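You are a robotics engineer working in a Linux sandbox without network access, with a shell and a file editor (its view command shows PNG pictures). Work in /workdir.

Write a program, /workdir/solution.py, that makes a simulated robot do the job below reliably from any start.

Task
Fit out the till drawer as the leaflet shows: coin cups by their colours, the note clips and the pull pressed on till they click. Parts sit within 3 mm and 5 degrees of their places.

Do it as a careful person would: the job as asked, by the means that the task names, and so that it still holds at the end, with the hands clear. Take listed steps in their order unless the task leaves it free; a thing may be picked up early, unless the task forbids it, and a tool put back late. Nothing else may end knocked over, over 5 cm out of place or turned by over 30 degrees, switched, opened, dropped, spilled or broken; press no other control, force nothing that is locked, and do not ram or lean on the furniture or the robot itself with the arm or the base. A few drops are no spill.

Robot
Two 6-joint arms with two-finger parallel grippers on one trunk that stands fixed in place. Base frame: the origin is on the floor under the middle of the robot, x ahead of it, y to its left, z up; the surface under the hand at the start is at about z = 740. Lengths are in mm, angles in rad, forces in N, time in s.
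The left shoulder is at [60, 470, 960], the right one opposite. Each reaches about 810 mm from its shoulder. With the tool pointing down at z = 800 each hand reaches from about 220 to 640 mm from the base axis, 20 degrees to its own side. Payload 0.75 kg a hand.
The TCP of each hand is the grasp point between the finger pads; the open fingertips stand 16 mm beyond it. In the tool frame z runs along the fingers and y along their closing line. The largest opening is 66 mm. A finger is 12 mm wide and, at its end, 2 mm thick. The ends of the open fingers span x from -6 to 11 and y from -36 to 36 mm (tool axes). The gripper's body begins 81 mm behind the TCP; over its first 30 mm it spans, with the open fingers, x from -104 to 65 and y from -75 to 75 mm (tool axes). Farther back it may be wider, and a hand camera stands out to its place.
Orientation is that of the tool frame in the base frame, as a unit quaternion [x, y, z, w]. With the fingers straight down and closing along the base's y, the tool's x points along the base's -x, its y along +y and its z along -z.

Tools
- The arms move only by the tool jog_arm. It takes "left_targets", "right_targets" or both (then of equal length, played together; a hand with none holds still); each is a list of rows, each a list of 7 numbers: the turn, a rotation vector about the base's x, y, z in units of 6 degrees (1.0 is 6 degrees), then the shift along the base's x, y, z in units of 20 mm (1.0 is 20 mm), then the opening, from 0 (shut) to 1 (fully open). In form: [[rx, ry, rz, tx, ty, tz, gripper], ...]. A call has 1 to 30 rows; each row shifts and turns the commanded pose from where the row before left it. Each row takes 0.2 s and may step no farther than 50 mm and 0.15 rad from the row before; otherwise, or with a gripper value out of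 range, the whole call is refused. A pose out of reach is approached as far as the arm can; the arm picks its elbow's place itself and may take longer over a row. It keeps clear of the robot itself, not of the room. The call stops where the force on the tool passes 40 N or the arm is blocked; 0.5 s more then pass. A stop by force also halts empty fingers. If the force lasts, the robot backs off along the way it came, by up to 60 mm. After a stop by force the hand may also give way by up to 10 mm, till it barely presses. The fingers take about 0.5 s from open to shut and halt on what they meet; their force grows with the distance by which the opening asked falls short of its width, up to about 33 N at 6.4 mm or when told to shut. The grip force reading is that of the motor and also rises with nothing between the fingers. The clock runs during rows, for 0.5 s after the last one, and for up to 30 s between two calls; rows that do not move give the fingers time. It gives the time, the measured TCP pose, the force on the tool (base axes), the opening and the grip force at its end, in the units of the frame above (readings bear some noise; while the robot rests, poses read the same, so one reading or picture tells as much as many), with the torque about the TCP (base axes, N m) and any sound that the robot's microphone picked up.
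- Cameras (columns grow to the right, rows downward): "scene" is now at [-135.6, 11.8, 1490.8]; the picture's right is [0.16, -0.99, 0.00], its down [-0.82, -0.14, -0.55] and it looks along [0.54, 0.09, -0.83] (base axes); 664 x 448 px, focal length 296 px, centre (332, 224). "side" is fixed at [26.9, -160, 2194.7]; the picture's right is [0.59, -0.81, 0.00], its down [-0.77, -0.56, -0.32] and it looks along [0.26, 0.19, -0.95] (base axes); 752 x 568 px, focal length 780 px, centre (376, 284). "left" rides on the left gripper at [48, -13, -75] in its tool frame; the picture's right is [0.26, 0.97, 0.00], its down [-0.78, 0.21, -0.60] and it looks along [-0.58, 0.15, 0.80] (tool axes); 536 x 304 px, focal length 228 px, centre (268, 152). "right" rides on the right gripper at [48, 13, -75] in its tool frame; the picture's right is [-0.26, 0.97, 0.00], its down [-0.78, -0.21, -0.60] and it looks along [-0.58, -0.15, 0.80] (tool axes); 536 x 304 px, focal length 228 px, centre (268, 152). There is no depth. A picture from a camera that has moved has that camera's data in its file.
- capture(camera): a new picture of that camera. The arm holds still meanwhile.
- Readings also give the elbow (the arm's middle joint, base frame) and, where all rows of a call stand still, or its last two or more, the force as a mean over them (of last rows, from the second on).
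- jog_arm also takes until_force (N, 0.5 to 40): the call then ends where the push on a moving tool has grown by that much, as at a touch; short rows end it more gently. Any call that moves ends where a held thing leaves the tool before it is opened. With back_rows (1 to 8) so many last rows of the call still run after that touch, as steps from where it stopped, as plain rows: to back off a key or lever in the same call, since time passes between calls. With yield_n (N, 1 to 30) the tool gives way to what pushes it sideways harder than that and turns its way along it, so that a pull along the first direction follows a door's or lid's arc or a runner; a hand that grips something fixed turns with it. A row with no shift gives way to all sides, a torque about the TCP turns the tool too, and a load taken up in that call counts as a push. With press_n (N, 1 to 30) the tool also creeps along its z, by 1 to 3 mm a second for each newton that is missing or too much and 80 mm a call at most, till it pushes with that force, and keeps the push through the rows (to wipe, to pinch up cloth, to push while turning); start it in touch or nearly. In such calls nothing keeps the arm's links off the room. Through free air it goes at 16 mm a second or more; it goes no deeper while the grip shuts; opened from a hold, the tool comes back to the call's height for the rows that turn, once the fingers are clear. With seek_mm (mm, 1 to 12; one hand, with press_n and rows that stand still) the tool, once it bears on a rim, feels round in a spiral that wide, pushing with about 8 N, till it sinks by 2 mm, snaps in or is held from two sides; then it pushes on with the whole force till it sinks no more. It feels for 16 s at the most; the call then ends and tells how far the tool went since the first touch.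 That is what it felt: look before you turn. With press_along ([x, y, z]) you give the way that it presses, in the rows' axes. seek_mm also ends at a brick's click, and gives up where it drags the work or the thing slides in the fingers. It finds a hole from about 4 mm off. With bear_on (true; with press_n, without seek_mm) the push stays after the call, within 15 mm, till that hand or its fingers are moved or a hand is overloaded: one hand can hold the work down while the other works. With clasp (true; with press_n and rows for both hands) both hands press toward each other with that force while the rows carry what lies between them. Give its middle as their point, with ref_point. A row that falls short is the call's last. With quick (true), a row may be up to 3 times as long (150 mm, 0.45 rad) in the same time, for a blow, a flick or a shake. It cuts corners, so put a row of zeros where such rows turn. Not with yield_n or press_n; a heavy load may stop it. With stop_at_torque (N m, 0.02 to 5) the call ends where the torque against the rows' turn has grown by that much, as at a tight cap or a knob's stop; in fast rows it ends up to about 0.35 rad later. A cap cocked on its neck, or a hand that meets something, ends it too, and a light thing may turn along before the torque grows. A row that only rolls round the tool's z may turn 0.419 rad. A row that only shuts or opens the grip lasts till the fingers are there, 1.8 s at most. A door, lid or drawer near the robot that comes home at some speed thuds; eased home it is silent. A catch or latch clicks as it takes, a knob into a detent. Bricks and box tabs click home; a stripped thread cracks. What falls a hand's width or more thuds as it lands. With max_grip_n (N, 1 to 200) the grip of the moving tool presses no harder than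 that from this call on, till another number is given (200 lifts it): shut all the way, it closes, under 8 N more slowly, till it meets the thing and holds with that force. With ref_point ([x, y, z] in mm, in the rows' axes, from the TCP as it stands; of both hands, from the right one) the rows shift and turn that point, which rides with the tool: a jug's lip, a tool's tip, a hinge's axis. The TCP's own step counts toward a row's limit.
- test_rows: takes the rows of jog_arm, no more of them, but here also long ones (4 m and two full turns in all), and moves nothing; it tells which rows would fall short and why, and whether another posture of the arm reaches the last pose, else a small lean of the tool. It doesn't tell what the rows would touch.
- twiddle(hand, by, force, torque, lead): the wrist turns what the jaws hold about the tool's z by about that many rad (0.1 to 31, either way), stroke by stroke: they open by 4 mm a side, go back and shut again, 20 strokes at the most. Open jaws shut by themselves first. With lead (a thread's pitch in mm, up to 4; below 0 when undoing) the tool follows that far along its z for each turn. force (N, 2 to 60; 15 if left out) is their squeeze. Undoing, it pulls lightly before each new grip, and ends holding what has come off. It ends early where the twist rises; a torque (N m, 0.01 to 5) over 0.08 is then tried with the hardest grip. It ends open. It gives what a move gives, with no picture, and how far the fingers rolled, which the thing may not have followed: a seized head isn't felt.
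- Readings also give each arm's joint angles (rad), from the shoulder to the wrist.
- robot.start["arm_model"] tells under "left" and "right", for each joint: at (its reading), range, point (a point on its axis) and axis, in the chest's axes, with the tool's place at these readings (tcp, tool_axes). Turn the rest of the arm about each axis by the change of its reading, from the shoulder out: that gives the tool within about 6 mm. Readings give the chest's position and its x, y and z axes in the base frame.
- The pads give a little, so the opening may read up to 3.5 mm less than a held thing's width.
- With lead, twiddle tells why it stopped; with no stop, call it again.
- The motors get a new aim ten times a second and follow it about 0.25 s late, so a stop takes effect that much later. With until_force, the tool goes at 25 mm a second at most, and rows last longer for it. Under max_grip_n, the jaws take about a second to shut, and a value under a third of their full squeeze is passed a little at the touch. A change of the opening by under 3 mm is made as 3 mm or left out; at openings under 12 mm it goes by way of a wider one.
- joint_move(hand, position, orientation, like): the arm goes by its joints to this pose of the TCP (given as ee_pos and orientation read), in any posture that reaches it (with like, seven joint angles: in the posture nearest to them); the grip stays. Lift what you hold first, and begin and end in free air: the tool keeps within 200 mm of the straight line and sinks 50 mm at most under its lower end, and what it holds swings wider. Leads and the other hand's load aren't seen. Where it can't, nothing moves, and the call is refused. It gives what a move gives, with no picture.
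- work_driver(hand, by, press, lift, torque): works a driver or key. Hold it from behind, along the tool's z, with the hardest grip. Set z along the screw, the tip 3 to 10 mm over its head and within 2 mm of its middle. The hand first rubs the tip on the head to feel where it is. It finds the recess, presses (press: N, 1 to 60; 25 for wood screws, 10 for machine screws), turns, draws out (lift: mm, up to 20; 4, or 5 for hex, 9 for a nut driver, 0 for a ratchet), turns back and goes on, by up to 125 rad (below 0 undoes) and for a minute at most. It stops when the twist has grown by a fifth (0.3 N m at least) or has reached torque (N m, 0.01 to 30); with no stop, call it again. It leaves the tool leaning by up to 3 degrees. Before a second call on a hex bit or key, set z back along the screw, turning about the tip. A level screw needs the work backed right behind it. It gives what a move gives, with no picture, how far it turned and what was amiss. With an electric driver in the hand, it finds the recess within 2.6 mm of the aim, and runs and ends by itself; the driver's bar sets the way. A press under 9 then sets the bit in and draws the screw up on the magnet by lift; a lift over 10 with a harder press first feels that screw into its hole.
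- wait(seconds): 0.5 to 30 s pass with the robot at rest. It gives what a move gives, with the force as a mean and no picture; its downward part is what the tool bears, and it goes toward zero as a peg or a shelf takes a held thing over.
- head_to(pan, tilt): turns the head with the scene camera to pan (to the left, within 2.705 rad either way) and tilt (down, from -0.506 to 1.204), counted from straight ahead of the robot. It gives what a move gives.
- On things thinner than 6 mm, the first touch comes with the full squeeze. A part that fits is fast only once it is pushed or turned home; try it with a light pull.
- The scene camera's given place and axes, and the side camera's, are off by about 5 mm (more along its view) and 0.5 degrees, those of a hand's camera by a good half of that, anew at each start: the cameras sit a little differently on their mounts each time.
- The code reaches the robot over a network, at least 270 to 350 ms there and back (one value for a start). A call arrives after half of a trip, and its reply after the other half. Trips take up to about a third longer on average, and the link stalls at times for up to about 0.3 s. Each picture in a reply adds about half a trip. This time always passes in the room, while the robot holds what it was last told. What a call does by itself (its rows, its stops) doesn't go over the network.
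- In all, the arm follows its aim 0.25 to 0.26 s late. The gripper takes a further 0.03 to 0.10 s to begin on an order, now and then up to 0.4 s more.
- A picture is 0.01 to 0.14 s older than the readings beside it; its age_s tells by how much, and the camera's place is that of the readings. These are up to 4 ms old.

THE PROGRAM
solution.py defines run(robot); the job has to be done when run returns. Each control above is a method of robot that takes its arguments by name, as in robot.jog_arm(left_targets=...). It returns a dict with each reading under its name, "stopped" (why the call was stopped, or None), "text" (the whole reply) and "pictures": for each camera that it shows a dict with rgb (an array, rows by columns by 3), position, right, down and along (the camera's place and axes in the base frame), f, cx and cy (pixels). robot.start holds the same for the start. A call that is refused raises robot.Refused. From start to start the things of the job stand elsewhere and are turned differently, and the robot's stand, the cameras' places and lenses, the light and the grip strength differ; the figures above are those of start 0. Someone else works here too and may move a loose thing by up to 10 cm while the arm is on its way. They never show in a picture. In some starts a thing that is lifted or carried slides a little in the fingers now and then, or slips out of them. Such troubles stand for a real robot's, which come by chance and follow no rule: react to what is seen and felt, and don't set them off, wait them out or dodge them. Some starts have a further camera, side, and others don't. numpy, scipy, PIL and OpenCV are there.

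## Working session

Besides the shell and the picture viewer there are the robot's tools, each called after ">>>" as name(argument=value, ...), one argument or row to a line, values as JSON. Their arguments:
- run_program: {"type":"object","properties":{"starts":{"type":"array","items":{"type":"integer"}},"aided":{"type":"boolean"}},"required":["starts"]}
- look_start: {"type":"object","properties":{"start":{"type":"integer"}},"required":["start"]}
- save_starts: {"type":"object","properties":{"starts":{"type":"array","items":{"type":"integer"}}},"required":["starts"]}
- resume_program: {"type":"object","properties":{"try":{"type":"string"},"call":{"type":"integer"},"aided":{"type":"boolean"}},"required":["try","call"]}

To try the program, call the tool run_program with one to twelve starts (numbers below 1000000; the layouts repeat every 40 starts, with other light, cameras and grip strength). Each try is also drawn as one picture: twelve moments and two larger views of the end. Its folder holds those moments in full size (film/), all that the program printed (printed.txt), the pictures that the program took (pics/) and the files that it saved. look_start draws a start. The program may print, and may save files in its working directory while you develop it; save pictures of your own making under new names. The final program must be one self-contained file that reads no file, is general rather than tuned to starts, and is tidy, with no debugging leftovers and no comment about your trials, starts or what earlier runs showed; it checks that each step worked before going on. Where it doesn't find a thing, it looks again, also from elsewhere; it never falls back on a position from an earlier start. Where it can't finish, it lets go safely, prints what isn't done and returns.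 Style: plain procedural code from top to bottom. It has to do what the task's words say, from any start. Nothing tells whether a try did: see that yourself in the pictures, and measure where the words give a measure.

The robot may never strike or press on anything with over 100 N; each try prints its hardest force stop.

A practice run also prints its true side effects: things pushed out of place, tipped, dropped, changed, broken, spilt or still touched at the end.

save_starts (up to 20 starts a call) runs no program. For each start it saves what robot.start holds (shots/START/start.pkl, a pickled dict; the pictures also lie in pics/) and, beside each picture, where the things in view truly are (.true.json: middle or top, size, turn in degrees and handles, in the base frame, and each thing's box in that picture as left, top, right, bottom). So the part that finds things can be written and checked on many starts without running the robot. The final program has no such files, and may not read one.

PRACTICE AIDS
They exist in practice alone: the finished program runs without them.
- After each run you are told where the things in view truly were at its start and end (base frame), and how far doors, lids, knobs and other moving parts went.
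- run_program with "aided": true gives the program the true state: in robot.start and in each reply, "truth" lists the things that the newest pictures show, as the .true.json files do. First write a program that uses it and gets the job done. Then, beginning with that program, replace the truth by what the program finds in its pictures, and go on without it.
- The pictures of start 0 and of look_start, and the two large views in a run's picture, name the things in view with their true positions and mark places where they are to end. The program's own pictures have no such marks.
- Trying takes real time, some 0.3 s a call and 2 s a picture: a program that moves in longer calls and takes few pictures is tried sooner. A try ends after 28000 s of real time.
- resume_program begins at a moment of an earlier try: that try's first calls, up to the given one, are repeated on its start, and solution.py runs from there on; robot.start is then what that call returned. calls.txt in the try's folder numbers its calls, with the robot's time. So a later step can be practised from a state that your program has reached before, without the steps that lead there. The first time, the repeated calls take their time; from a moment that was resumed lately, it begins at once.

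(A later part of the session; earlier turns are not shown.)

```bash
cd /workdir; cat src/14_box.py src/15_seat.py src/16_job.py dev/hooks.py dev/build.py
```

```text
# ---------------------------------------------------------------- sliding the box within reach

def see_box(camera, *things):
    """Like look, for a picture that must show the box."""
    loosen(world.box, spread_of((.3, .3, 0), (0, 0, .06)))
    seen = look(camera, *things)
    if world.box.seen is False and look(world.scene, world.box) is False:
        lose(world.box)
        raise Trouble('the box is not where it was')
    return seen


def placing_frames(place):
    """The tool frames, counted from the box, that have room at a place when the earlier parts are in."""
    kind, firm = place.kind, place.kind.grasps.costs < 2
    frames = np.vstack([shift(*-2.5 * place.way) @ place.M @ turn @ kind.grasps.frames[firm] for turn in kind.alike])
    widths, down = np.tile(kind.grasps.widths[firm], len(kind.alike)), frames[:, Z, Z] < -.45
    bodies = [(world.box.shape, np.eye(4))] + [(earlier.kind.shape, earlier.M) for earlier in world.places[:place.number]]
    frames = frames[down][hand_room(world.arms[0], frames[down], widths[down] + 4, bodies, 3, 0) > .5]
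    return frames[rng.permutation(len(frames))[:60]]


def reach_costs(spots, place):
    """How awkward a place is for the arms, with the box at each of the frames."""
    frames = spots[:, None] @ placing_frames(place)
    sides = [np.sign(pose(part)[Y, 3]) for part in loose_parts() if part.kind is place.kind and abs(pose(part)[Y, 3]) > 170]
    return np.min([np.maximum(strain(arm, frames), strain(arm, shift(z=HOVER) @ frames) - 1).min(1, initial=40)
                   + PASSING * np.mean(np.array(sides or [0]) == -arm.side) for arm in world.arms], 0)


def box_paths(goals):
    return np.array([between(pose(world.box), goal, 6) for goal in goals])


def best_spot(places):
    """The frame to which the box is best slid for the places, with the parts that are in the way; or None."""
    start, count = pose(world.box), 3000
    goals = start @ spin(Z, rng.uniform(-.4, .4, count))
    goals[:, :2, 3] += rng.normal(size=(count, 2)) * rng.uniform(20, 170, (count, 1))
    rim = np.vstack([np.linspace(a, b, 14) for a, b in zip(RIM, np.roll(RIM, 1, 0))])
    goals = goals[(over_table(apply(goals, RIM)) > 15).all(1) & (norm(goals[:, :2, 3] - [400, 0], axis=1) < 200)][:500]
    goals = np.concatenate([[start], goals])
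    swept = apply(box_paths(goals), rim).reshape(len(goals), -1, 3)
    costs = norm(goals[:, :3, 3] - start[:3, 3], axis=1) / 100 + 6 * (np.arange(len(goals)) > 0)
    blocked = []
    for thing in [fixture for fixture in world.fixtures if known(fixture)] + loose_parts():
        M = pose(thing)
        outline = ConvexHull(apply(M, thing.shape.corners.reshape(-1, 3))[:, :2]).equations
        room = (swept[..., :2] @ outline[:, :2].T + outline[:, 2]).max(2).min(1)
        blocks = (room < min(room[0] - 2, 14)) & ~in_box(M[:3, 3])
        costs += np.where(blocks, np.inf if thing.kind.grasps is None or thing.shape.radius > 100 else 7, 0)
        blocked.append((thing, blocks))
    able = np.flatnonzero(costs < np.inf)
    costs[able] += sum(reach_costs(goals[able], place) * (3 if place is places[0] else 1) for place in places)
    best = costs.argmin()
    dev_note('box cost', costs[0], costs[best], goals[best][:2, 3], gap(start, goals[best])[5] / DEG, [t.name for t, b in blocked if b[best]])  # dev
    return (goals[best], [thing for thing, blocks in blocked if blocks[best]]) if best else None


def grip_box(arm, index):
    grasp, width = world.box.kind.grasps.frames[index], world.box.kind.grasps.widths[index]
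    arm.opening = 66.
    travel(arm, shift(z=HOVER) @ pose(world.box) @ grasp)
    see_box(arm.camera)
    arm.opening = width + 14
    slide(arm, shift(z=25) @ pose(world.box) @ grasp, 15)
    slide(arm, pose(world.box) @ grasp, 7)
    set_fingers(arm, 0, max_grip_n=200)
    dev_note('box grip', arm.name, width, arm.width)  # dev
    if not width - 5.5 < arm.width < width + 2.5:
        raise Trouble('the fingers did not close on the box as they should')


def release_box(arms):
    for arm in arms:
        arm.opening = arm.width + 16
    send(*map(standing, arms))
    for arm in arms:
        lift(arm)


def box_grips(goal):
    """Which hands take the box by which grasps, to slide it to a frame: both, if they can."""
    grasps, (left, right) = world.box.kind.grasps, world.arms
    frames = pose(world.box) @ grasps.frames
    costs = [stance_cost(arm, frames, grasps.widths + 14, bodies_on_table()) + strain(arm, goal @ grasps.frames) + grasps.costs
             for arm in world.arms]
    span = cdist(frames[:, :3, 3], frames[:, :3, 3])
    pairs = np.where(span > 170, costs[0][:, None] + costs[1] - span / 60, np.inf)
    for i, j in zip(*np.unravel_index(np.argsort(pairs, None)[:min(40, (pairs < np.inf).sum())], pairs.shape)):
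        imagine(left, frames[i])
        left.sweep = [(0, 0, HOVER)]
        room = arm_room(right, backward(right.side, np.array([frames[j], shift(z=HOVER) @ frames[j]])), 20, bodies_of(left))
        imagine(left)
        left.sweep = ()
        if room.min() > 15:
            return [(left, i), (right, j)]
    side, index = np.unravel_index(np.argmin(costs), np.shape(costs))
    if costs[side][index] == np.inf:
        raise Trouble('the box cannot be gripped')
    return [(world.arms[side], index)]


def slide_box(goal):
    grips = box_grips(goal)
    arms = [arm for arm, _ in grips]
    for arm in world.arms:
        park(arm)
    for arm, index in grips:
        grip_box(arm, index)
    start = pose(world.box)
    path = between(start, goal, 4 + int(np.abs(apply(goal, RIM) - apply(start, RIM)).max() / 12))[1:]
    holds = [inv(start) @ wanted(arm) for arm in arms]
    try:
        send(*[(arm, rows_along(arm, backward(arm.side, path @ hold))) for arm, hold in zip(arms, holds)])
    finally:
        moved = np.mean([gap(start, arm.M @ inv(hold)) for arm, hold in zip(arms, holds)], 0)
        put(world.box, None, shift(*moved[:2]) @ start @ spin(Z, moved[5]), world.box.kind.leeway)
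        release_box(arms)
    see_box(arms[-1].camera)
    dev_note('slid', gap(pose(world.box), goal) * [1, 1, 1, 57, 57, 57])  # dev


def move_aside(part, keep_off):
    """Sets a part down elsewhere, the same way up."""
    for _ in range(4):
        _, arm, index, extra = best_pick([part], np.zeros((2, len(part.kind.grasps.costs))))
        rest = shift(*-pose(part)[:2, 3], -TABLE) @ pose(part)
        if take(part, arm, index, extra):
            lift(arm)
            M = free_spot(arm, rest, arm, part.kind.grasps.frames[index], part.width, keep_off)
            if M is None:
                raise Trouble('no free spot for the %s' % part.name)
            return set_down(arm, M)


def bring_box(places):
    """Slides the box to where the arms reach the places well, if that is worth it."""
    for _ in range(5):
        spot = best_spot(places)
        if spot is None:
            return
        goal, parts = spot
        room = solid([block(-175, 175, -140, 140, 0, 60)], 'birch', 40)
        for part in parts:
            move_aside(part, [(room, M) for M in box_paths([goal])[0]])
        slide_box(goal)
# ---------------------------------------------------------------- seating a part

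def side_doubt(part, place):
    """How unsure, at the worst corner and across the way in, the part's place is against the box."""
    spread, across = relation(part, world.box)[1], np.eye(3) - np.outer(place.way, place.way)
    across = across @ place.M[:3, :3]
    corners = [part.shape.low, part.shape.high]
    return max(np.linalg.eigvalsh(J @ spread @ J.T)[-1] for J in (across @ adjoint(shift(*-c))[:3] for c in corners)) ** .5


def miss(part, goal):
    """How far the part's corners are from where they belong, in the box's axes."""
    corners = part.shape.corners.reshape(-1, 3)
    return (apply(pose(part), corners) - apply(goal, corners)) @ pose(world.box)[:3, :3]


def watch(arm):
    """Looks at the held part with its own hand's camera, and with the other hand's if that has come to watch."""
    see_box(arm.camera, arm.held)
    if not other(arm).parked:
        look(other(arm).camera, arm.held)


def seat(arm, place, turn):
    part, entry = arm.held, place.kind.entry
    way, across = pose(world.box)[:3, :3] @ place.way, 1 - np.abs(place.way)

    def tool(short):
        return goal_of(place, short) @ turn @ inv(part.M)

    def height():
        return -(miss(part, goal_of(place) @ turn) @ place.way).min()

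    park(other(arm))
    travel(arm, shift(z=max(HOVER + (entry + 14) * place.way[Z], 15)) @ tool(entry + 14))
    check_held(arm)
    for attempt in range(5):
        slide(arm, tool(entry + 12), 8)
        watch(arm)
        for n in range(3):
            dev_note('doubt', side_doubt(part, place))  # dev
            if side_doubt(part, place) < .65 and part.seen and world.box.seen and (n or not attempt):
                break
            arm.sweep = [way * (entry + 12), way * -30]
            try:
                inspect(part)
            finally:
                arm.sweep = ()
        for n in range(7):
            settle(arm, tool(entry + 3), way, .7 if n else 1)
            watch(arm) if n < 2 else look(arm.camera)
            off = miss(part, goal_of(place, entry + 3) @ turn)
            dev_note('aim', off.min(0), off.max(0))  # dev
            if np.abs(off * across).max() < .55 + .08 * n:
                break
        dev_truth('before')  # dev
        press(arm, way, place.kind.push, entry + 3)
        dev_note('pressed', height(), DEV.last[arm.name + '_wrist_force'], DEV.last['text'][:0])  # dev
        if height() > 2:
            press(arm, way, place.kind.push, 60, seek_mm=4)
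            dev_note('sought', height(), DEV.last[arm.name + '_wrist_force'])  # dev
        loosen(part, spread_of((1, 0, 1), (0, 2, 0)), arm.M @ shift(*PAD))
        loosen(world.box, spread_of((1, 1, 0), (0, 0, .3)))
        watch(arm)
        dev_note('height', height())  # dev
        if height() < 2:
            break
        slide(arm, shift(*-way * (entry + 25 - .5 * height())) @ arm.M, 8)
    else:
        raise Trouble('the %s does not go in' % part.name)
    let_go(arm, 5)
    lift(arm, 12)
    lift(arm, HOVER - 12)
    set_fingers(arm, 66)
    look(arm.camera, part)
    off = miss(part, goal_of(place) @ turn)
    dev_note('RESULT', part.name, part.seen, off.min(0), off.max(0))  # dev
    dev_truth('after')  # dev
    put(part, world.box, pose(part), spread_of(.5, .3))
    place.part = part
# ---------------------------------------------------------------- the job

def set_up(robot):
    world.robot, world.clicks, world.begun = robot, 0, False
    world.upper_arm = solid([block(-30, 85, -35, 35, -20, 330)], 'black', 14)
    world.forearm = solid([block(-30, 30, -35, 35, -30, 320)], 'black', 10)
    world.arms = [add_arm('left', 1, robot.start), add_arm('right', -1, robot.start)]
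    add_node('platform', None, np.eye(4), spread_of(0, 0), solid([block(-300, 160, -650, 650, 700, 835)], 'black', 40))
    world.kinds = make_kinds()
    world.places = list_places()
    world.box, *world.fixtures = (add_thing(world.kinds[name]) for name in ('box', 'leaflet', 'rack', 'rail'))
    world.parts = [add_thing(place.kind) for place in world.places]
    for arm in world.arms:
        joint_move(arm, parking(arm))
        arm.parked = True
    robot.head_to(pan=.05, tilt=.93)
    world.scene = add_node('scene', None, np.eye(4), spread_of((5, 5, 8), .5))
    world.scene.M = camera_frame(snap(world.scene))


def survey():
    """Finds the things, and learns the errors of joints and cameras from looks at the box."""
    outline_table(world.scene)
    detect(world.scene, [world.box, *world.fixtures])
    detect(world.scene, [part for part in world.parts if part.kind.plain])
    if world.box.M is None:
        raise Trouble('the box was not found')
    for arm in world.arms:
        look(arm.camera)
        for distance in (280, 240, 200, 180, 180, 180):
            go_and_see(pose(world.box)[:3, 3] + [*rng.normal(size=2) * 30, 25], [world.box], [arm], distance, distance / 5)
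            look(arm.camera, world.box)
        dev_note('offsets', arm.name, arm.offset / DEG, np.sqrt(np.diag(world.cov)[arm.slot]) / DEG)  # dev
    for fixture in world.fixtures[1:]:
        if known(fixture):
            camera = go_and_see(pose(fixture)[:3, 3], distance=240, margin=55)
            review(camera)
            detect(camera, world.parts)
    search(world.fixtures + world.parts)
    world.begun = True
    dev_survey()  # dev


def fit(place):
    """Gets a part of the right kind into the place."""
    for attempt in range(14):
        try:
            onward = onward_costs(place)
            arm = next((arm for arm in world.arms if arm.held), None)
            if arm is None:
                parts = [part for part in world.parts if part.kind is place.kind and part.parent is None]
                if all(part.M is None for part in parts):
                    search(parts)
                part, arm, index, extra = best_pick([part for part in parts if part.M is not None], onward, attempt // 3)
                if not take(part, arm, index, extra):
                    continue
                lift(arm)
            part = arm.held
            costs = placing_costs(arm, place, inv(part.M)[None], part.kind.grasps.widths[[part.grasp]])[:, 0]
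            costs += np.inf if part.kind.grasps.costs[part.grasp] >= 2 else 0
            dev_note('direct', costs)  # dev
            if change_grip(arm, onward, costs.min() - 2):
                continue
            if costs.min() == np.inf:
                raise Trouble('no way to bring the %s to its place' % part.name)
            seat(arm, place, place.kind.alike[costs.argmin()])
            return
        except Trouble as trouble:
            print('%s: %s' % (place.kind.name, trouble))
            dev_note('TROUBLE', trouble)  # dev


def run(robot):
    robot = dev_robot(robot)  # dev
    if not dev_resume(robot):  # dev
        set_up(robot)
        survey()
        dev_step(0)  # dev
    if not any(place.part for place in world.places) and not CFG.get('nobox'):  # dev
        bring_box(world.places)
    for k, place in enumerate(world.places):
        if place.part is None and dev_step(k):
            fit(place)
    for arm in world.arms:
        park(arm)
# ---- dev hooks (not in the final program)
import os, pickle, time, sys, glob, json, traceback
np.set_printoptions(precision=2, suppress=True, linewidth=170)
DEV = Record(calls=0, t=0., out=None, pics=[], jogs=[], last=None, truth=None, n=0, t0=time.time())
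def dev_note(*a):
    if DEV.out is None: DEV.out = open('trace.txt', 'w')
    print('%d %.0f' % (DEV.calls, DEV.t), *[round(float(x), 2) if isinstance(x, (float, np.floating)) else x for x in a], file=DEV.out, flush=True)
def dev_robot(robot):
    def wrap(name):
        def call(**kw):
            r = getattr(robot, name)(**kw); DEV.calls += 1; DEV.t = r.get('time_s', DEV.t); DEV.last = r
            odd = {k: v for k, v in r.items() if v is not None and k not in robot.start and k not in ("truth", "taken", "pictures") and v != "" and 'joints allow' not in k}
            if odd or r.get('stopped'): dev_note('  reply', name, r.get('stopped'), odd)
            return r
        return call
    return Record(start=robot.start, Refused=robot.Refused, **{n: wrap(n) for n in ('jog_arm', 'capture', 'joint_move', 'head_to', 'wait')})
def dev_reply(arm, rows, reply): pass
def dev_jog(arm, touching):
    r = DEV.last
    with open('jogs.pkl', 'ab') as f: pickle.dump(dict(call=DEV.calls, side=arm.side, aim=arm.aim, want=arm.want, q=arm.q, way=arm.way, sag=arm.sag, touching=touching, synced=arm.synced, held=arm.held and arm.held.name, F=np.r_[r[arm.name + '_wrist_force'], r[arm.name + '_wrist_torque']]), f)
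def dev_snap(camera, reply):
    DEV.n += 1; DEV.shot = reply['pictures'][camera.name]; DEV.truth = reply.get('truth'); os.makedirs('v', exist_ok=True)
    cv2.imwrite('v/%d.png' % DEV.calls, np.asarray(DEV.shot['rgb'])[..., 2::-1]); DEV.piccall = DEV.calls
def dev_done(camera):
    with open('views.pkl', 'ab') as f:
        pickle.dump(dict(call=DEV.piccall, cam=camera.name, C=pose(camera), f=DEV.shot['f'], cx=DEV.shot['cx'], cy=DEV.shot['cy'], truth=DEV.truth,
                         bodies=[(n.name + ('%d' % (n.M[1, 3] > 0 or n is n.parent.fingers[1]) if 'finger' in n.name else ''), pose(n)) for n in world.nodes if n.shape is not None and n.M is not None]), f)
def dev_fit(camera, thing, f, tag=''):
    if f is not None: dev_note('    fit', camera.name[0], thing.name, tag, 'n%d s%.2f w%.2f u%.0f' % (f.count, f.score, f.weakest, f.surprise), 'd%.1f' % norm(f.twist[:3]), '' if quality(f) > thing.kind.fair else 'BAD')
def dev_truth(tag):
    if not DEV.truth: return
    for t in DEV.truth:
        c = [n for n in [world.box] + world.parts if n.M is not None and n.name.split()[-1] == t['name'].split()[-1]]
        if not c: continue
        d = [apply(pose(n), np.array([0, 0, 27.]) if n is world.box else np.zeros(3)) - t['centre'] for n in c]; k = np.argmin(norm(d, axis=1))
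        if c[k] is world.box or c[k].parent is not None or in_box(pose(c[k])[:3, 3]): dev_note('    truth', tag, t['name'], d[k].round(1), t['yaw'], t['tilt'])
CFG = json.load(open('/workdir/dev/cfg.json'))
def dev_step(k):
    steps = CFG.get('steps')
    if steps is not None and k not in steps: return False
    dev_note('STEP', k, world.places[k].kind.name, 'cpu %.0f' % time.process_time(), 'real %.0f' % (time.time() - DEV.t0))
    robot, world.robot = world.robot, None
    for n in world.nodes:
        if hasattr(n, 'pic'): n.pic = Record(f=n.pic.f, size=n.pic.size, centre=n.pic.centre)
    with open('ck_%d.pkl' % DEV.calls, 'wb') as f: pickle.dump((DEV.calls, DEV.t, world), f)
    open('ck_%d_%.1f.t' % (DEV.calls, DEV.t), 'w'); world.robot = robot
    return True
def dev_resume(robot):
    if robot.start['time_s'] < 1: return False
    src = CFG['resume']
    DEV.calls, DEV.t, w = pickle.load(open('/workdir/runs/%s/ck_%d.pkl' % tuple(src), 'rb'))
    vars(world).update(vars(w)); world.robot = robot
    if CFG.get('rekind'):
        for name, kind in make_kinds().items(): vars(world.kinds[name]).update(vars(kind))
        for n in [world.box] + world.parts: n.shape = n.kind.shape
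    return True
def dev_survey():
    for arm in world.arms: park(arm)
    snap(world.scene); dev_done(world.scene); out = []
    for t in DEV.truth or []:
        c = [n for n in [world.box] + world.parts if known(n) and n.name.split()[-1] == t['name'].split()[-1] and ('divider' not in n.name or n.name == t['name'])]
        if not c: out.append(t['name'] + ' MISSING'); continue
        d = [apply(pose(n), n.shape.middle) - t['centre'] for n in c]; k = np.argmin(norm(d, axis=1))
        out.append('%s%s %.0f' % (t['name'].split()[-1][0], '' if certainty(c[k]) > 3 else '?', norm(d[k])))
    print('SURVEY t=%.0f' % DEV.t, ' '.join(out), 'unknown:', [n.name for n in world.fixtures + world.parts if not known(n)])
import glob,sys,re,json
src='\n\n'.join(open(f).read() for f in sorted(glob.glob('/workdir/src/[0-9]*.py')))
if 'final' in sys.argv:
    src='\n'.join(l for l in src.split('\n') if not l.endswith('# dev'))
else:
    src="import os; os.environ['OMP_NUM_THREADS']=os.environ['OPENBLAS_NUM_THREADS']='1'\n"+src+'\n\n'+open('/workdir/dev/hooks.py').read()
    json.dump(json.loads(sys.argv[1]) if len(sys.argv)>1 else {},open('/workdir/dev/cfg.json','w'))
open('/workdir/solution.py','w').write(src); compile(src,'s','exec'); print(src.count('\n'),'lines')
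```

```bash
cd /workdir; ls runs; R=runs/016_start40; ls $R | head -30; grep -v "fit \|finds\|detect\|way round\|truth\|reply" $R/trace.txt | awk '$1>=250' | head -150 | cut -c1-200
```

```text
003_start2
004_start0
005_start21
006_start14
006_start20
007_start3
007_start4
007_start5
007_start7
008_start3
008_start61
009_start42
009_start50
009_start55
009_start56
009_start58
009_start64
009_start66
009_start73
010_start41
011_start41
012_start41
013_start41
014_start41
015_start40
015_start42
015_start50
015_start56
015_start58
015_start64
015_start66
015_start73
016_start40
016_start41
017_start41
calls.txt
ck_107.pkl
ck_107_199.2.t
ck_1360.pkl
ck_1360_2736.4.t
ck_1616.pkl
ck_1616_3272.4.t
ck_212.pkl
ck_212_379.4.t
ck_256.pkl
ck_256_450.5.t
ck_63.pkl
ck_63_116.2.t
ck_734.pkl
ck_734_1440.1.t
film
film.png
jogs.pkl
pics
printed.txt
solution.py
trace.txt
v
views.pkl
251 443 height 1.67
256 450 RESULT long divider True [-0.53 -0.26 -1.58] [-0.27  0.77  0.99]
256 450 STEP 2 short divider cpu 25 real 699
256 450 pick cost 6.14 ['short divider', 'right'] [np.int64(68), 13]
262 463 pick cost 6.14 ['short divider', 'right'] [np.int64(68), 13]
266 468 pick cost 6.14 ['short divider', 'right'] [np.int64(68), 13]
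270 474 pick cost 6.26 ['short divider', 'right'] [np.int64(68), 13]
274 480 pick cost 6.37 ['short divider', 'right'] [np.int64(94), 13]
278 485 TROUBLE the short divider is not where it was
278 485 pick cost 6.42 ['short divider', 'right'] [np.int64(122), 13]
285 496 closed right short divider 6.0 5.1
286 498 direct [inf]
286 498 change 6.06 82 True False
286 498 change 6.06 109 True False
286 498 change 6.18 111 True True
295 516 closed left short divider 6.0 5.1
298 524 direct [0.16]
302 533 doubt 1.64
304 538 doubt 1.71
306 541 doubt 0.87
311 547 aim [-0.77 -0.17  1.89] [1.74 0.07 3.18]
314 551 aim [-1.88 -3.22 -2.55] [-1.48 -3.21 -2.48]
316 555 aim [-1.21 -0.74 -2.98] [-0.83 -0.6  -1.88]
318 558 aim [-0.18  0.15  0.37] [0.13 0.2  0.75]
319 563 pressed 10.99 [1.3, 1.0, 13.3] 
320 580 sought 9.9 [-0.9, 0.4, 10.5]
322 580 height 14.66
326 585 doubt 0.49
328 588 doubt 0.41
331 591 aim [-1.19  1.32  3.96] [0.74 1.49 4.77]
334 595 aim [-0.59  1.7  -0.06] [-0.13  1.77  0.4 ]
336 598 aim [-2.05 -1.84 -1.59] [-0.94 -1.74 -0.97]
338 601 aim [ 0.39  0.72 -0.88] [ 0.63  0.81 -0.25]
340 604 aim [ 0.78 -1.92 -1.22] [ 0.97 -1.8  -0.34]
342 607 aim [-2.01 -1.39  0.05] [-1.33 -1.35  0.21]
344 610 aim [-0.41  0.95 -1.09] [ 0.23  1.06 -0.27]
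345 616 pressed 11.88 [0.8, 1.6, 13.7] 
346 633 sought 10.25 [1.4, -5.8, 9.2]
348 633 height 17.88
352 638 doubt 0.5
354 642 doubt 0.5
356 644 doubt 0.38
359 647 aim [-0.88  6.57  2.02] [0.71 6.62 2.14]
362 651 aim [ 0.34  7.86 -7.88] [ 0.58 10.02  5.83]
364 654 aim [0.32 1.26 0.51] [0.82 1.34 1.07]
366 658 aim [-0.09 -0.75 -0.81] [ 0.42 -0.6   0.27]
367 663 pressed 18.12 [-2.2, 4.0, 13.7] 
368 680 sought 19.51 [3.2, -3.3, 8.6]
370 680 height 25.3
374 686 doubt 0.63
376 690 doubt 0.63
378 693 doubt 0.62
383 699 aim [-0.23  1.18 -0.21] [ 0.18  1.21 -0.  ]
386 702 aim [ 0.02 -0.56 -0.15] [ 0.13 -0.35  1.45]
387 708 pressed 19.05 [-3.1, 3.4, 13.5] 
388 726 sought 19.18 [3.8, -2.5, 9.3]
390 726 height 17.85
394 731 doubt 1.92
396 734 doubt 1.92
398 737 doubt 1.92
403 743 aim [0.37 1.73 0.27] [0.5  1.79 0.68]
406 747 aim [-1.4  -2.32 -0.35] [-1.39 -2.26  0.1 ]
408 750 aim [-0.84  0.29  0.05] [-0.25  0.33  0.31]
410 753 aim [ 0.09 -0.58 -0.  ] [ 0.65 -0.55  0.14]
411 759 pressed 19.04 [-1.3, 1.9, 13.9] 
412 776 sought 21.34 [5.9, -5.1, 7.8]
414 776 height 21.08
415 780 TROUBLE the short divider does not go in
415 780 direct [inf]
415 780 change 12.13 126 True True
426 804 closed right short divider 6.0 5.1
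429 812 direct [inf]
429 812 change 6.04 82 True True
438 828 closed left short divider 6.0 4.8
441 836 direct [0.02]
445 845 doubt 1.46
447 850 doubt 1.46
449 854 doubt 1.46
454 860 aim [-1.58 -0.62 -0.71] [-0.99 -0.6  -0.64]
457 864 aim [-0.13 -0.24  1.02] [-0.01 -0.19  1.4 ]
458 870 pressed 21.94 [-1.8, 3.0, 12.9] 
459 878 sought 10.8 [-1.5, 0.9, 3.1]
461 878 height 16.8
465 883 doubt 0.52
467 888 doubt 0.52
469 891 doubt 0.52
474 897 aim [-0.98 -2.07  0.67] [-0.79 -2.    1.18]
477 901 aim [-1.95  2.09 -0.51] [-1.1   2.15 -0.16]
479 904 aim [0.87 0.71 0.08] [1.25 0.73 0.11]
481 907 aim [-0.74 -1.31  1.14] [-0.48 -1.28  1.32]
483 910 aim [-1.96 -1.32 -2.51] [-0.69 -1.25 -2.18]
485 913 aim [ 0.62 -0.06  1.86] [ 0.68 -0.    2.31]
486 918 pressed 12.16 [-1.9, 5.1, 14.0] 
487 935 sought 11.57 [1.9, -2.7, 9.9]
489 935 height 55.89
493 942 doubt 1.84
495 946 doubt 1.84
497 951 doubt 0.84
502 958 aim [-0.57  0.95  0.48] [1.08 1.17 1.8 ]
505 961 aim [ 0.12  0.67 -0.49] [ 1.07  0.7  -0.41]
507 964 aim [-0.82  0.87 -1.03] [-0.34  0.92 -0.75]
509 967 aim [-0.61 -2.03 -1.82] [-0.35 -1.95 -1.27]
511 970 aim [-1.63 -0.92 -2.01] [-1.46 -0.8  -1.04]
513 973 aim [1.56 1.73 0.68] [1.84 1.78 1.18]
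515 976 aim [ 0.12 -0.1  -0.72] [1.03 0.03 0.17]
516 981 pressed 26.32 [-2.4, 4.5, 13.1] 
517 993 sought 14.13 [-0.9, 1.0, 3.5]
519 993 height 18.69
523 999 doubt 0.8
525 1003 doubt 0.7
527 1007 doubt 0.7
532 1013 aim [0.29 1.29 2.44] [0.77 1.57 4.58]
535 1017 aim [-0.64 -1.   -0.4 ] [ 0.48 -0.95 -0.15]
537 1020 aim [-1.43  0.71 -0.79] [-1.39  0.75 -0.49]
539 1023 aim [-0.08 -1.16 -0.78] [ 0.71 -1.12 -0.66]
541 1026 aim [-0.51 -0.9  -0.24] [-0.16 -0.89 -0.15]
543 1029 aim [ 0.77 -0.28  0.38] [ 1.15 -0.2   0.96]
545 1032 aim [-0.76 -0.24 -0.37] [-0.4  -0.15  0.29]
546 1037 pressed 14.58 [-3.1, 3.0, 13.0] 
547 1054 sought 12.46 [-2.6, 1.2, 9.3]
549 1054 height 16.1
553 1060 doubt 0.93
555 1063 doubt 0.93
557 1065 doubt 0.93
562 1070 aim [-1.38 -1.72 -1.97] [-0.43 -1.56 -0.89]
565 1074 aim [-1.28  1.7   2.64] [-0.78  1.76  3.09]
567 1078 aim [-0.75  0.7   0.73] [-0.29  0.76  1.06]
569 1081 aim [ 0.99 -0.81 -0.42] [ 1.34 -0.79 -0.32]
571 1083 aim [-0.89 -0.07 -1.51] [-0.28 -0.   -1.07]
573 1086 aim [-0.24 -0.41  0.01] [ 0.6  -0.38  0.03]
574 1092 pressed 13.76 [-1.7, 4.3, 14.6] 
575 1109 sought 10.43 [-5.6, 6.4, 11.8]
577 1109 height 19.59
578 1113 TROUBLE the short divider does not go in
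578 1113 direct [inf]
578 1113 change 12.13 147 True True
589 1136 closed right short divider 6.0 5.1
592 1144 direct [inf]
592 1144 change 6.05 82 True True
601 1159 closed left short divider 6.0 4.8
604 1168 direct [0.1]
608 1175 doubt 1.5
610 1180 doubt 1.5
612 1182 doubt 1.5
617 1188 aim [-0.03 -0.86 -3.72] [ 0.66 -0.36 -0.14]
620 1192 aim [-1.04  0.71 -0.17] [-0.44  0.75  0.05]
622 1196 aim [-1.55 -1.88 -0.01] [ 0.16 -1.73  0.78]
624 1198 aim [-1.02  0.94  1.62] [-0.87  0.97  1.82]
626 1201 aim [ 0.5   0.11 -2.67] [ 0.78  0.18 -2.1 ]
627 1207 pressed 22.28 [-2.6, 4.3, 13.5] 
```

```bash
cd /workdir; cat dev/ov.py
```

```text
"""ov.py RUN cols scale call...  : overlays of the believed world on the pictures"""
from lib import *
def loadall(f):
    out=[]
    with open(f,'rb') as h:
        while True:
            try: out.append(pickle.load(h))
            except EOFError: return out
def shapes():
    S={'box':box_shape(),'leaflet':leaflet_shape(),'rack':rack_shape(),'rail':rail_shape(),'long divider':divider_shape(290,SHORT_SLOTS,1,'walnut'),'short divider':divider_shape(208,(-87,-31),-1,'birch'),'front':front_shape(),'note clip':clip_shape(),'pull':pull_shape()}
    for c in('red','yellow','grey'): S[c+' cup']=cup_shape(c)
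    for h,s in(('left',1),('right',-1)): S[h]=hand_shape(s); S[h+' finger0']=finger_shape(-1); S[h+' finger1']=finger_shape(1)
    return S
def loadview(run,call):
    v=[v for v in loadall(f'/workdir/runs/{run}/views.pkl') if v['call']==call][-1]; v['rgb']=cv2.imread(f'/workdir/runs/{run}/v/{call}.png')[...,::-1]; return v
if __name__=='__main__':
    os.system('rm -f /workdir/v/m.png')
    run=glob.glob('/workdir/runs/'+sys.argv[1]+'*')[0].split('/')[-1]; S=shapes(); ims=[]
    for a in sys.argv[4:]:
        raw=a.endswith('r'); a=a.rstrip('r').split(':'); v=loadview(run,int(a[0])); pic=picture(v)
        B=[(S[n],inv(v['C'])@M) for n,M in v['bodies'] if n in S and n!=v['cam']]; sc=2 if len(a)==1 else 4
        im=overlay(pic,B,show=[] if raw else None,scale=sc)
        if len(a)>1: x,y=int(a[1]),int(a[2]); im=np.ascontiguousarray(im[y*4:y*4+608,x*4:x*4+1072])
        cv2.putText(im,a[0]+v['cam'][0],(5,28),0,1,(0,255,0),2); ims.append(im)
    mont(ims,int(sys.argv[2]),float(sys.argv[3]))
```

```bash
cd /workdir; R=runs/016_start40; awk '$1>=296 && $1<=350' $R/trace.txt | grep -v "reply" | cut -c1-160; cd dev; python3 ov.py 016_start40 2 0.6 318r 321r 322r 322
```

```text
298 524 direct [0.16]
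300 530     fit l box  n184 s0.63 w0.48 u1 d0.6 
300 530     fit l box again n183 s0.62 w0.48 u0 d0.6 
300 530     fit l box again n183 s0.63 w0.48 u0 d0.6 
300 530     fit l short divider  n23 s0.64 w0.45 u3 d1.9 
300 530     fit l short divider again n24 s0.64 w0.46 u1 d2.8 
300 530     fit l short divider again n23 s0.74 w0.72 u2 d9.9 
302 533     fit l box  n161 s0.59 w0.46 u3 d1.1 
302 533     fit l box again n161 s0.59 w0.47 u1 d1.2 
302 533     fit l box again n161 s0.60 w0.47 u1 d1.3 
302 533     fit l short divider  n22 s0.74 w0.73 u0 d0.3 
302 533 doubt 1.64
304 538     fit r box  n480 s0.70 w0.60 u4 d1.2 
304 538     fit r short divider  n86 s0.37 w0.09 u1 d0.9 BAD
304 538     fit r short divider again n87 s0.36 w0.17 u4 d2.4 BAD
304 538     fit r short divider again n84 s0.36 w0.14 u5 d15.1 BAD
304 538 doubt 1.71
306 541     fit r box  n287 s0.68 w0.60 u0 d0.4 
306 541     fit r short divider  n133 s0.46 w0.19 u1 d1.1 BAD
306 541     fit r short divider again n132 s0.47 w0.16 u1 d1.8 BAD
306 541     fit r short divider again n148 s0.55 w0.38 u3 d9.8 
306 541 doubt 0.87
308 544     fit r box  n298 s0.70 w0.64 u3 d1.1 
308 544     fit r short divider  n95 s0.41 w0.20 u1 d0.3 BAD
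308 544     fit r short divider again n95 s0.43 w0.21 u1 d0.3 BAD
308 544     fit r short divider again n94 s0.46 w0.25 u1 d5.0 BAD
310 547     fit l box  n146 s0.63 w0.54 u0 d0.1 
310 547     fit l short divider  n22 s0.70 w0.58 u0 d0.1 
311 547     fit r box  n295 s0.71 w0.68 u0 d0.2 
311 547     fit r short divider  n95 s0.47 w0.29 u1 d0.3 
311 547     fit r short divider again n95 s0.48 w0.30 u1 d0.2 
311 547     fit r short divider again n88 s0.48 w0.29 u0 d1.1 
311 547 aim [-0.77 -0.17  1.89] [1.74 0.07 3.18]
313 551     fit l box  n139 s0.59 w0.50 u1 d0.6 
313 551     fit l box again n139 s0.59 w0.50 u0 d0.6 
313 551     fit l box again n139 s0.59 w0.50 u1 d0.6 
313 551     fit l short divider  n22 s0.62 w0.52 u0 d0.0 
313 551     fit l short divider again n22 s0.62 w0.52 u0 d0.1 
314 551     fit r box  n300 s0.69 w0.64 u0 d0.1 
314 551     fit r short divider  n86 s0.50 w0.30 u1 d0.2 
314 551     fit r short divider again n84 s0.52 w0.30 u2 d0.4 
314 551     fit r short divider again n88 s0.41 w0.13 u2 d9.4 BAD
314 551 aim [-1.88 -3.22 -2.55] [-1.48 -3.21 -2.48]
316 555     fit l box  n138 s0.60 w0.49 u1 d0.4 
316 555     fit l box again n138 s0.59 w0.48 u0 d0.5 
316 555     fit l box again n143 s0.58 w0.48 u0 d0.5 
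316 555 aim [-1.21 -0.74 -2.98] [-0.83 -0.6  -1.88]
318 558     fit l box  n145 s0.62 w0.51 u0 d0.2 
318 558     fit l box again n144 s0.63 w0.53 u0 d0.3 
318 558 aim [-0.18  0.15  0.37] [0.13 0.2  0.75]
318 558     truth before till drawer box [3.6 0.7 0.2] -93.0 0
318 558     truth before long divider [ 4.   1.5 -0.4] 87.0 0
318 558     truth before long divider [4.  0.6 0.1] 87.0 0
318 558     truth before short divider [ 4.1  1.4 -0.3] 177.0 179
319 563 pressed 10.99 [1.3, 1.0, 13.3] 
320 580 sought 9.9 [-0.9, 0.4, 10.5]
321 580     fit l box  n79 s0.55 w0.35 u3 d2.0 BAD
321 580     fit l box again n79 s0.56 w0.37 u1 d2.1 BAD
321 580     fit l box again n78 s0.55 w0.33 u0 d2.3 BAD
321 580     fit l short divider  n20 s0.55 w0.53 u0 d0.3 
321 580     fit l short divider again n20 s0.55 w0.53 u0 d0.7 
321 580     fit l short divider again n20 s0.58 w0.57 u2 d8.7 
322 580     fit r box  n251 s0.65 w0.59 u2 d1.2 
322 580     fit r short divider  n51 s0.64 w0.63 u5 d1.3 
322 580 height 14.66
325 585     fit l box  n154 s0.62 w0.53 u1 d0.5 
325 585     fit l box again n154 s0.63 w0.53 u0 d0.5 
325 585     fit l short divider  n21 s0.74 w0.62 u1 d0.2 
326 585     fit r box  n312 s0.69 w0.63 u0 d0.1 
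326 585     fit r short divider  n105 s0.49 w0.36 u8 d0.8 
326 585     fit r short divider again n106 s0.50 w0.36 u4 d0.9 
326 585     fit r short divider again n107 s0.51 w0.37 u1 d1.0 
326 585 doubt 0.49
328 588     fit r box  n361 s0.73 w0.67 u2 d0.4 
328 588     fit r short divider  n90 s0.53 w0.27 u6 d0.7 
328 588     fit r short divider again n90 s0.55 w0.28 u4 d1.0 
328 588     fit r short divider again n89 s0.55 w0.30 u1 d1.0 
328 588 doubt 0.41
330 591     fit l box  n150 s0.64 w0.54 u1 d0.3 
330 591     fit l short divider  n21 s0.69 w0.57 u0 d0.0 
331 591     fit r box  n364 s0.73 w0.69 u2 d0.3 
331 591     fit r short divider  n93 s0.56 w0.26 u2 d0.2 
331 591     fit r short divider again n94 s0.58 w0.26 u2 d0.2 
331 591     fit r short divider again n108 s0.45 w0.19 u2 d9.3 BAD
331 591 aim [-1.19  1.32  3.96] [0.74 1.49 4.77]
333 595     fit l box  n142 s0.64 w0.52 u0 d0.3 
333 595     fit l box again n144 s0.63 w0.52 u0 d0.3 
333 595     fit l short divider  n21 s0.70 w0.58 u0 d0.0 
334 595     fit r box  n362 s0.71 w0.65 u0 d0.1 
334 595     fit r short divider  n94 s0.59 w0.29 u0 d0.0 
334 595     fit r short divider again n94 s0.60 w0.29 u1 d0.1 
334 595     fit r short divider again n106 s0.46 w0.22 u8 d19.1 BAD
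334 595 aim [-0.59  1.7  -0.06] [-0.13  1.77  0.4 ]
336 598     fit l box  n140 s0.63 w0.52 u1 d0.6 
336 598     fit l box again n140 s0.63 w0.52 u0 d0.7 
336 598 aim [-2.05 -1.84 -1.59] [-0.94 -1.74 -0.97]
338 601     fit l box  n149 s0.62 w0.53 u1 d0.5 
338 601     fit l box again n149 s0.62 w0.53 u1 d0.6 
338 601 aim [ 0.39  0.72 -0.88] [ 0.63  0.81 -0.25]
340 604     fit l box  n153 s0.61 w0.53 u0 d0.3 
340 604     fit l box again n153 s0.62 w0.54 u0 d0.4 
340 604 aim [ 0.78 -1.92 -1.22] [ 0.97 -1.8  -0.34]
342 607     fit l box  n150 s0.60 w0.49 u1 d0.3 
342 607     fit l box again n150 s0.61 w0.50 u1 d0.3 
342 607     fit l box again n150 s0.61 w0.50 u0 d0.4 
342 607 aim [-2.01 -1.39  0.05] [-1.33 -1.35  0.21]
344 610     fit l box  n147 s0.60 w0.50 u0 d0.3 
344 610     fit l box again n147 s0.61 w0.51 u0 d0.3 
344 610     fit l box again n147 s0.61 w0.51 u0 d0.3 
344 610 aim [-0.41  0.95 -1.09] [ 0.23  1.06 -0.27]
344 610     truth before till drawer box [3.9 0.3 0.2] -93.0 0
344 610     truth before long divider [ 4.2  0.9 -0.4] 87.0 0
344 610     truth before long divider [ 4.2 -0.2  0.2] 87.0 0
344 610     truth before short divider [ 3.8  1.  -0.5] 177.0 179
345 616 pressed 11.88 [0.8, 1.6, 13.7] 
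346 633 sought 10.25 [1.4, -5.8, 9.2]
347 633     fit l box  n112 s0.52 w0.42 u6 d2.2 
347 633     fit l box again n113 s0.54 w0.46 u3 d2.3 
347 633     fit l box again n113 s0.54 w0.46 u0 d2.3 
347 633     fit l short divider  n19 s0.53 w0.51 u1 d0.5 
347 633     fit l short divider again n20 s0.51 w0.42 u1 d0.5 
347 633     fit l short divider again n24 s0.56 w0.47 u0 d2.7 
348 633     fit r box  n302 s0.72 w0.66 u2 d0.5 
348 633     fit r short divider  n66 s0.46 w0.41 u4 d0.4 
348 633     fit r short divider again n65 s0.49 w0.41 u2 d0.8 
348 633     fit r short divider again n66 s0.53 w0.43 u1 d1.0 
348 633 height 17.88
```

View /workdir/v/m.png

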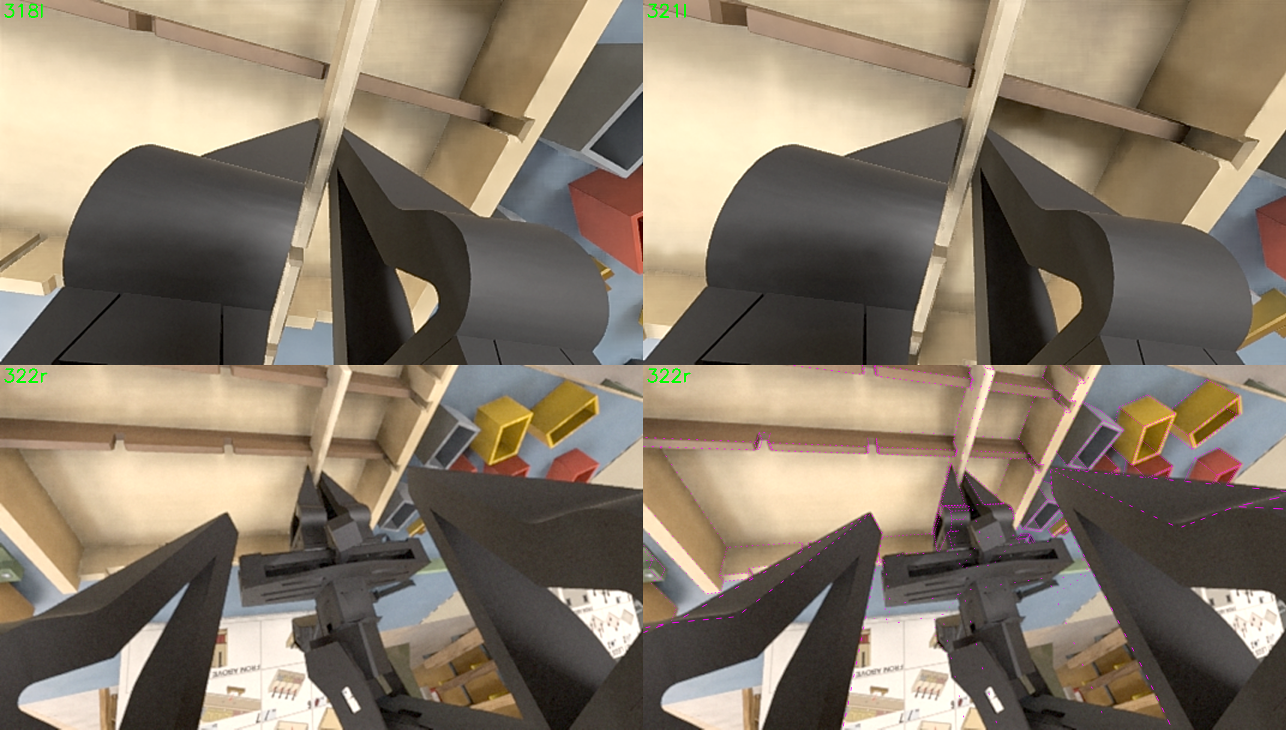

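```bash
cd /workdir; R=runs/016_start40; grep "way round short" $R/trace.txt | awk '$1<=300' | cut -c1-160;  awk '$1>=256 && $1<=297' $R/trace.txt | grep  "fit . short" | cut -c1-160; cd dev; python3 ov.py 016_start40 2 0.6 259r 262r 278r 281r 283r 288r
```

```text
33 58   way round short divider [-0.9  0.7  1.6] [-0.9  0.7  1.6]
33 58   way round short divider [-1.7 -2.3  1.2] [-1.7 -2.3  1.2]
33 58   way round short divider [7.2 5.1 1.3] [7.2 5.1 1.3]
33 58   way round short divider [-8.2 -5.7  0.4] [-8.2 -5.7  0.4]
33 58   way round short divider [8.2 8.1 0.7] [8.2 8.1 0.7]
260 461   way round short divider [3.2 2.  0.9] [10.4  7.1  2.2]
262 463   way round short divider [4.  3.6 3.6] [14.4 10.7  5.7]
264 466   way round short divider [2.1 1.9 0.2] [17.6 13.6  7. ]
266 468   way round short divider [ 6.   4.3 -4.2] [23.6 17.9  2.7]
268 471   way round short divider [3.1 2.4 1.6] [27.7 21.4  5.3]
270 474   way round short divider [6.2 2.2 0.8] [33.8 23.5  6.1]
272 477   way round short divider [3.1 1.9 0.5] [37.9 26.4  7.7]
274 480   way round short divider [8.2 5.4 6.1] [46.1 31.8 13.8]
276 483   way round short divider [3.9 3.5 0.2] [12.1 11.6  0.9]
278 485   way round short divider [1.9 1.9 1.5] [14.1 13.5  2.4]
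260 461     fit r short divider  n123 s0.56 w0.17 u0 d0.6 BAD
260 461     fit r short divider again n123 s0.56 w0.17 u0 d0.9 BAD
260 461     fit r short divider again n124 s0.56 w0.19 u0 d1.0 BAD
262 463     fit r short divider  n153 s0.61 w0.17 u1 d0.9 
262 463     fit r short divider again n153 s0.62 w0.18 u0 d1.0 
262 463     fit r short divider again n151 s0.62 w0.18 u0 d1.7 
264 466     fit r short divider  n125 s0.53 w0.16 u0 d0.6 BAD
264 466     fit r short divider again n125 s0.53 w0.16 u0 d0.8 BAD
264 466     fit r short divider again n126 s0.54 w0.16 u0 d1.0 BAD
266 468     fit r short divider  n150 s0.62 w0.27 u0 d0.6 
266 468     fit r short divider again n149 s0.64 w0.29 u1 d2.8 
266 468     fit r short divider again n149 s0.64 w0.29 u0 d2.8 
268 471     fit r short divider  n128 s0.55 w0.19 u0 d0.4 BAD
268 471     fit r short divider again n128 s0.55 w0.19 u0 d0.4 BAD
268 471     fit r short divider again n128 s0.55 w0.19 u0 d0.4 BAD
270 474     fit r short divider  n165 s0.61 w0.18 u1 d0.9 
270 474     fit r short divider again n165 s0.63 w0.22 u1 d1.9 
270 474     fit r short divider again n164 s0.63 w0.22 u0 d1.9 
272 477     fit r short divider  n124 s0.55 w0.18 u1 d0.4 BAD
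272 477     fit r short divider again n124 s0.55 w0.18 u0 d0.6 BAD
272 477     fit r short divider again n124 s0.55 w0.18 u0 d0.7 BAD
274 480     fit r short divider  n145 s0.63 w0.26 u0 d0.1 
274 480     fit r short divider again n145 s0.64 w0.30 u0 d0.5 
274 480     fit r short divider again n144 s0.63 w0.27 u0 d0.9 
276 483     fit r short divider  n115 s0.65 w0.24 u1 d1.0 
276 483     fit r short divider again n114 s0.66 w0.25 u0 d1.1 
276 483     fit r short divider again n114 s0.66 w0.24 u0 d1.2 
278 485     fit r short divider  n111 s0.55 w0.17 u3 d1.1 BAD
278 485     fit r short divider again n111 s0.55 w0.16 u1 d1.1 BAD
278 485     fit r short divider again n111 s0.56 w0.17 u0 d1.3 BAD
280 488     fit r short divider  n134 s0.61 w0.20 u1 d1.0 
280 488     fit r short divider again n134 s0.61 w0.20 u1 d1.5 
280 488     fit r short divider again n133 s0.60 w0.21 u0 d2.0 
282 491     fit r short divider  n120 s0.68 w0.34 u3 d0.3 
282 491     fit r short divider again n120 s0.68 w0.36 u1 d0.3 
282 491     fit r short divider again n120 s0.68 w0.36 u0 d0.3 
288 504     fit r short divider  n17 s0.41 w0.41 u0 d0.4 
288 504     fit r short divider again n17 s0.41 w0.41 u0 d0.7 
288 504     fit r short divider again n17 s0.41 w0.41 u0 d1.5 
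290 509     fit l short divider  n63 s0.35 w0.22 u0 d0.4 BAD
290 509     fit l short divider again n63 s0.36 w0.22 u0 d1.1 BAD
290 509     fit l short divider again n63 s0.37 w0.23 u0 d3.7 BAD
292 511     fit l short divider  n63 s0.33 w0.20 u1 d1.0 BAD
292 511     fit l short divider again n63 s0.34 w0.21 u1 d1.7 BAD
292 511     fit l short divider again n63 s0.34 w0.21 u1 d5.9 BADTraceback (most recent call last):
  File "/workdir/dev/ov.py", line 20, in <module>
    raw=a.endswith('r'); a=a.rstrip('r').split(':'); v=loadview(run,int(a[0])); pic=picture(v)
                                                       ~~~~~~~~^^^^^^^^^^^^^^^
  File "/workdir/dev/ov.py", line 15, in loadview
    v=[v for v in loadall(f'/workdir/runs/{run}/views.pkl') if v['call']==call][-1]; v['rgb']=cv2.imread(f'/workdir/runs/{run}/v/{call}.png')[...,::-1]; return v
      ~~~~~~~~~~~~~~~~~~~~~~~~~~~~~~~~~~~~~~~~~~~~~~~~~~~~~~~~~~~~~~~~~~~~~~~~~^^^^
IndexError: list index out of range
```

View /workdir/v/m.png

```text
The path /workdir/v/m.png does not exist. Please provide a valid path.
```

```bash
cd /workdir/dev; python3 ov.py 016_start40 2 0.6 262r 280r 282r 282 290r 290
```

```text
(no output)
```

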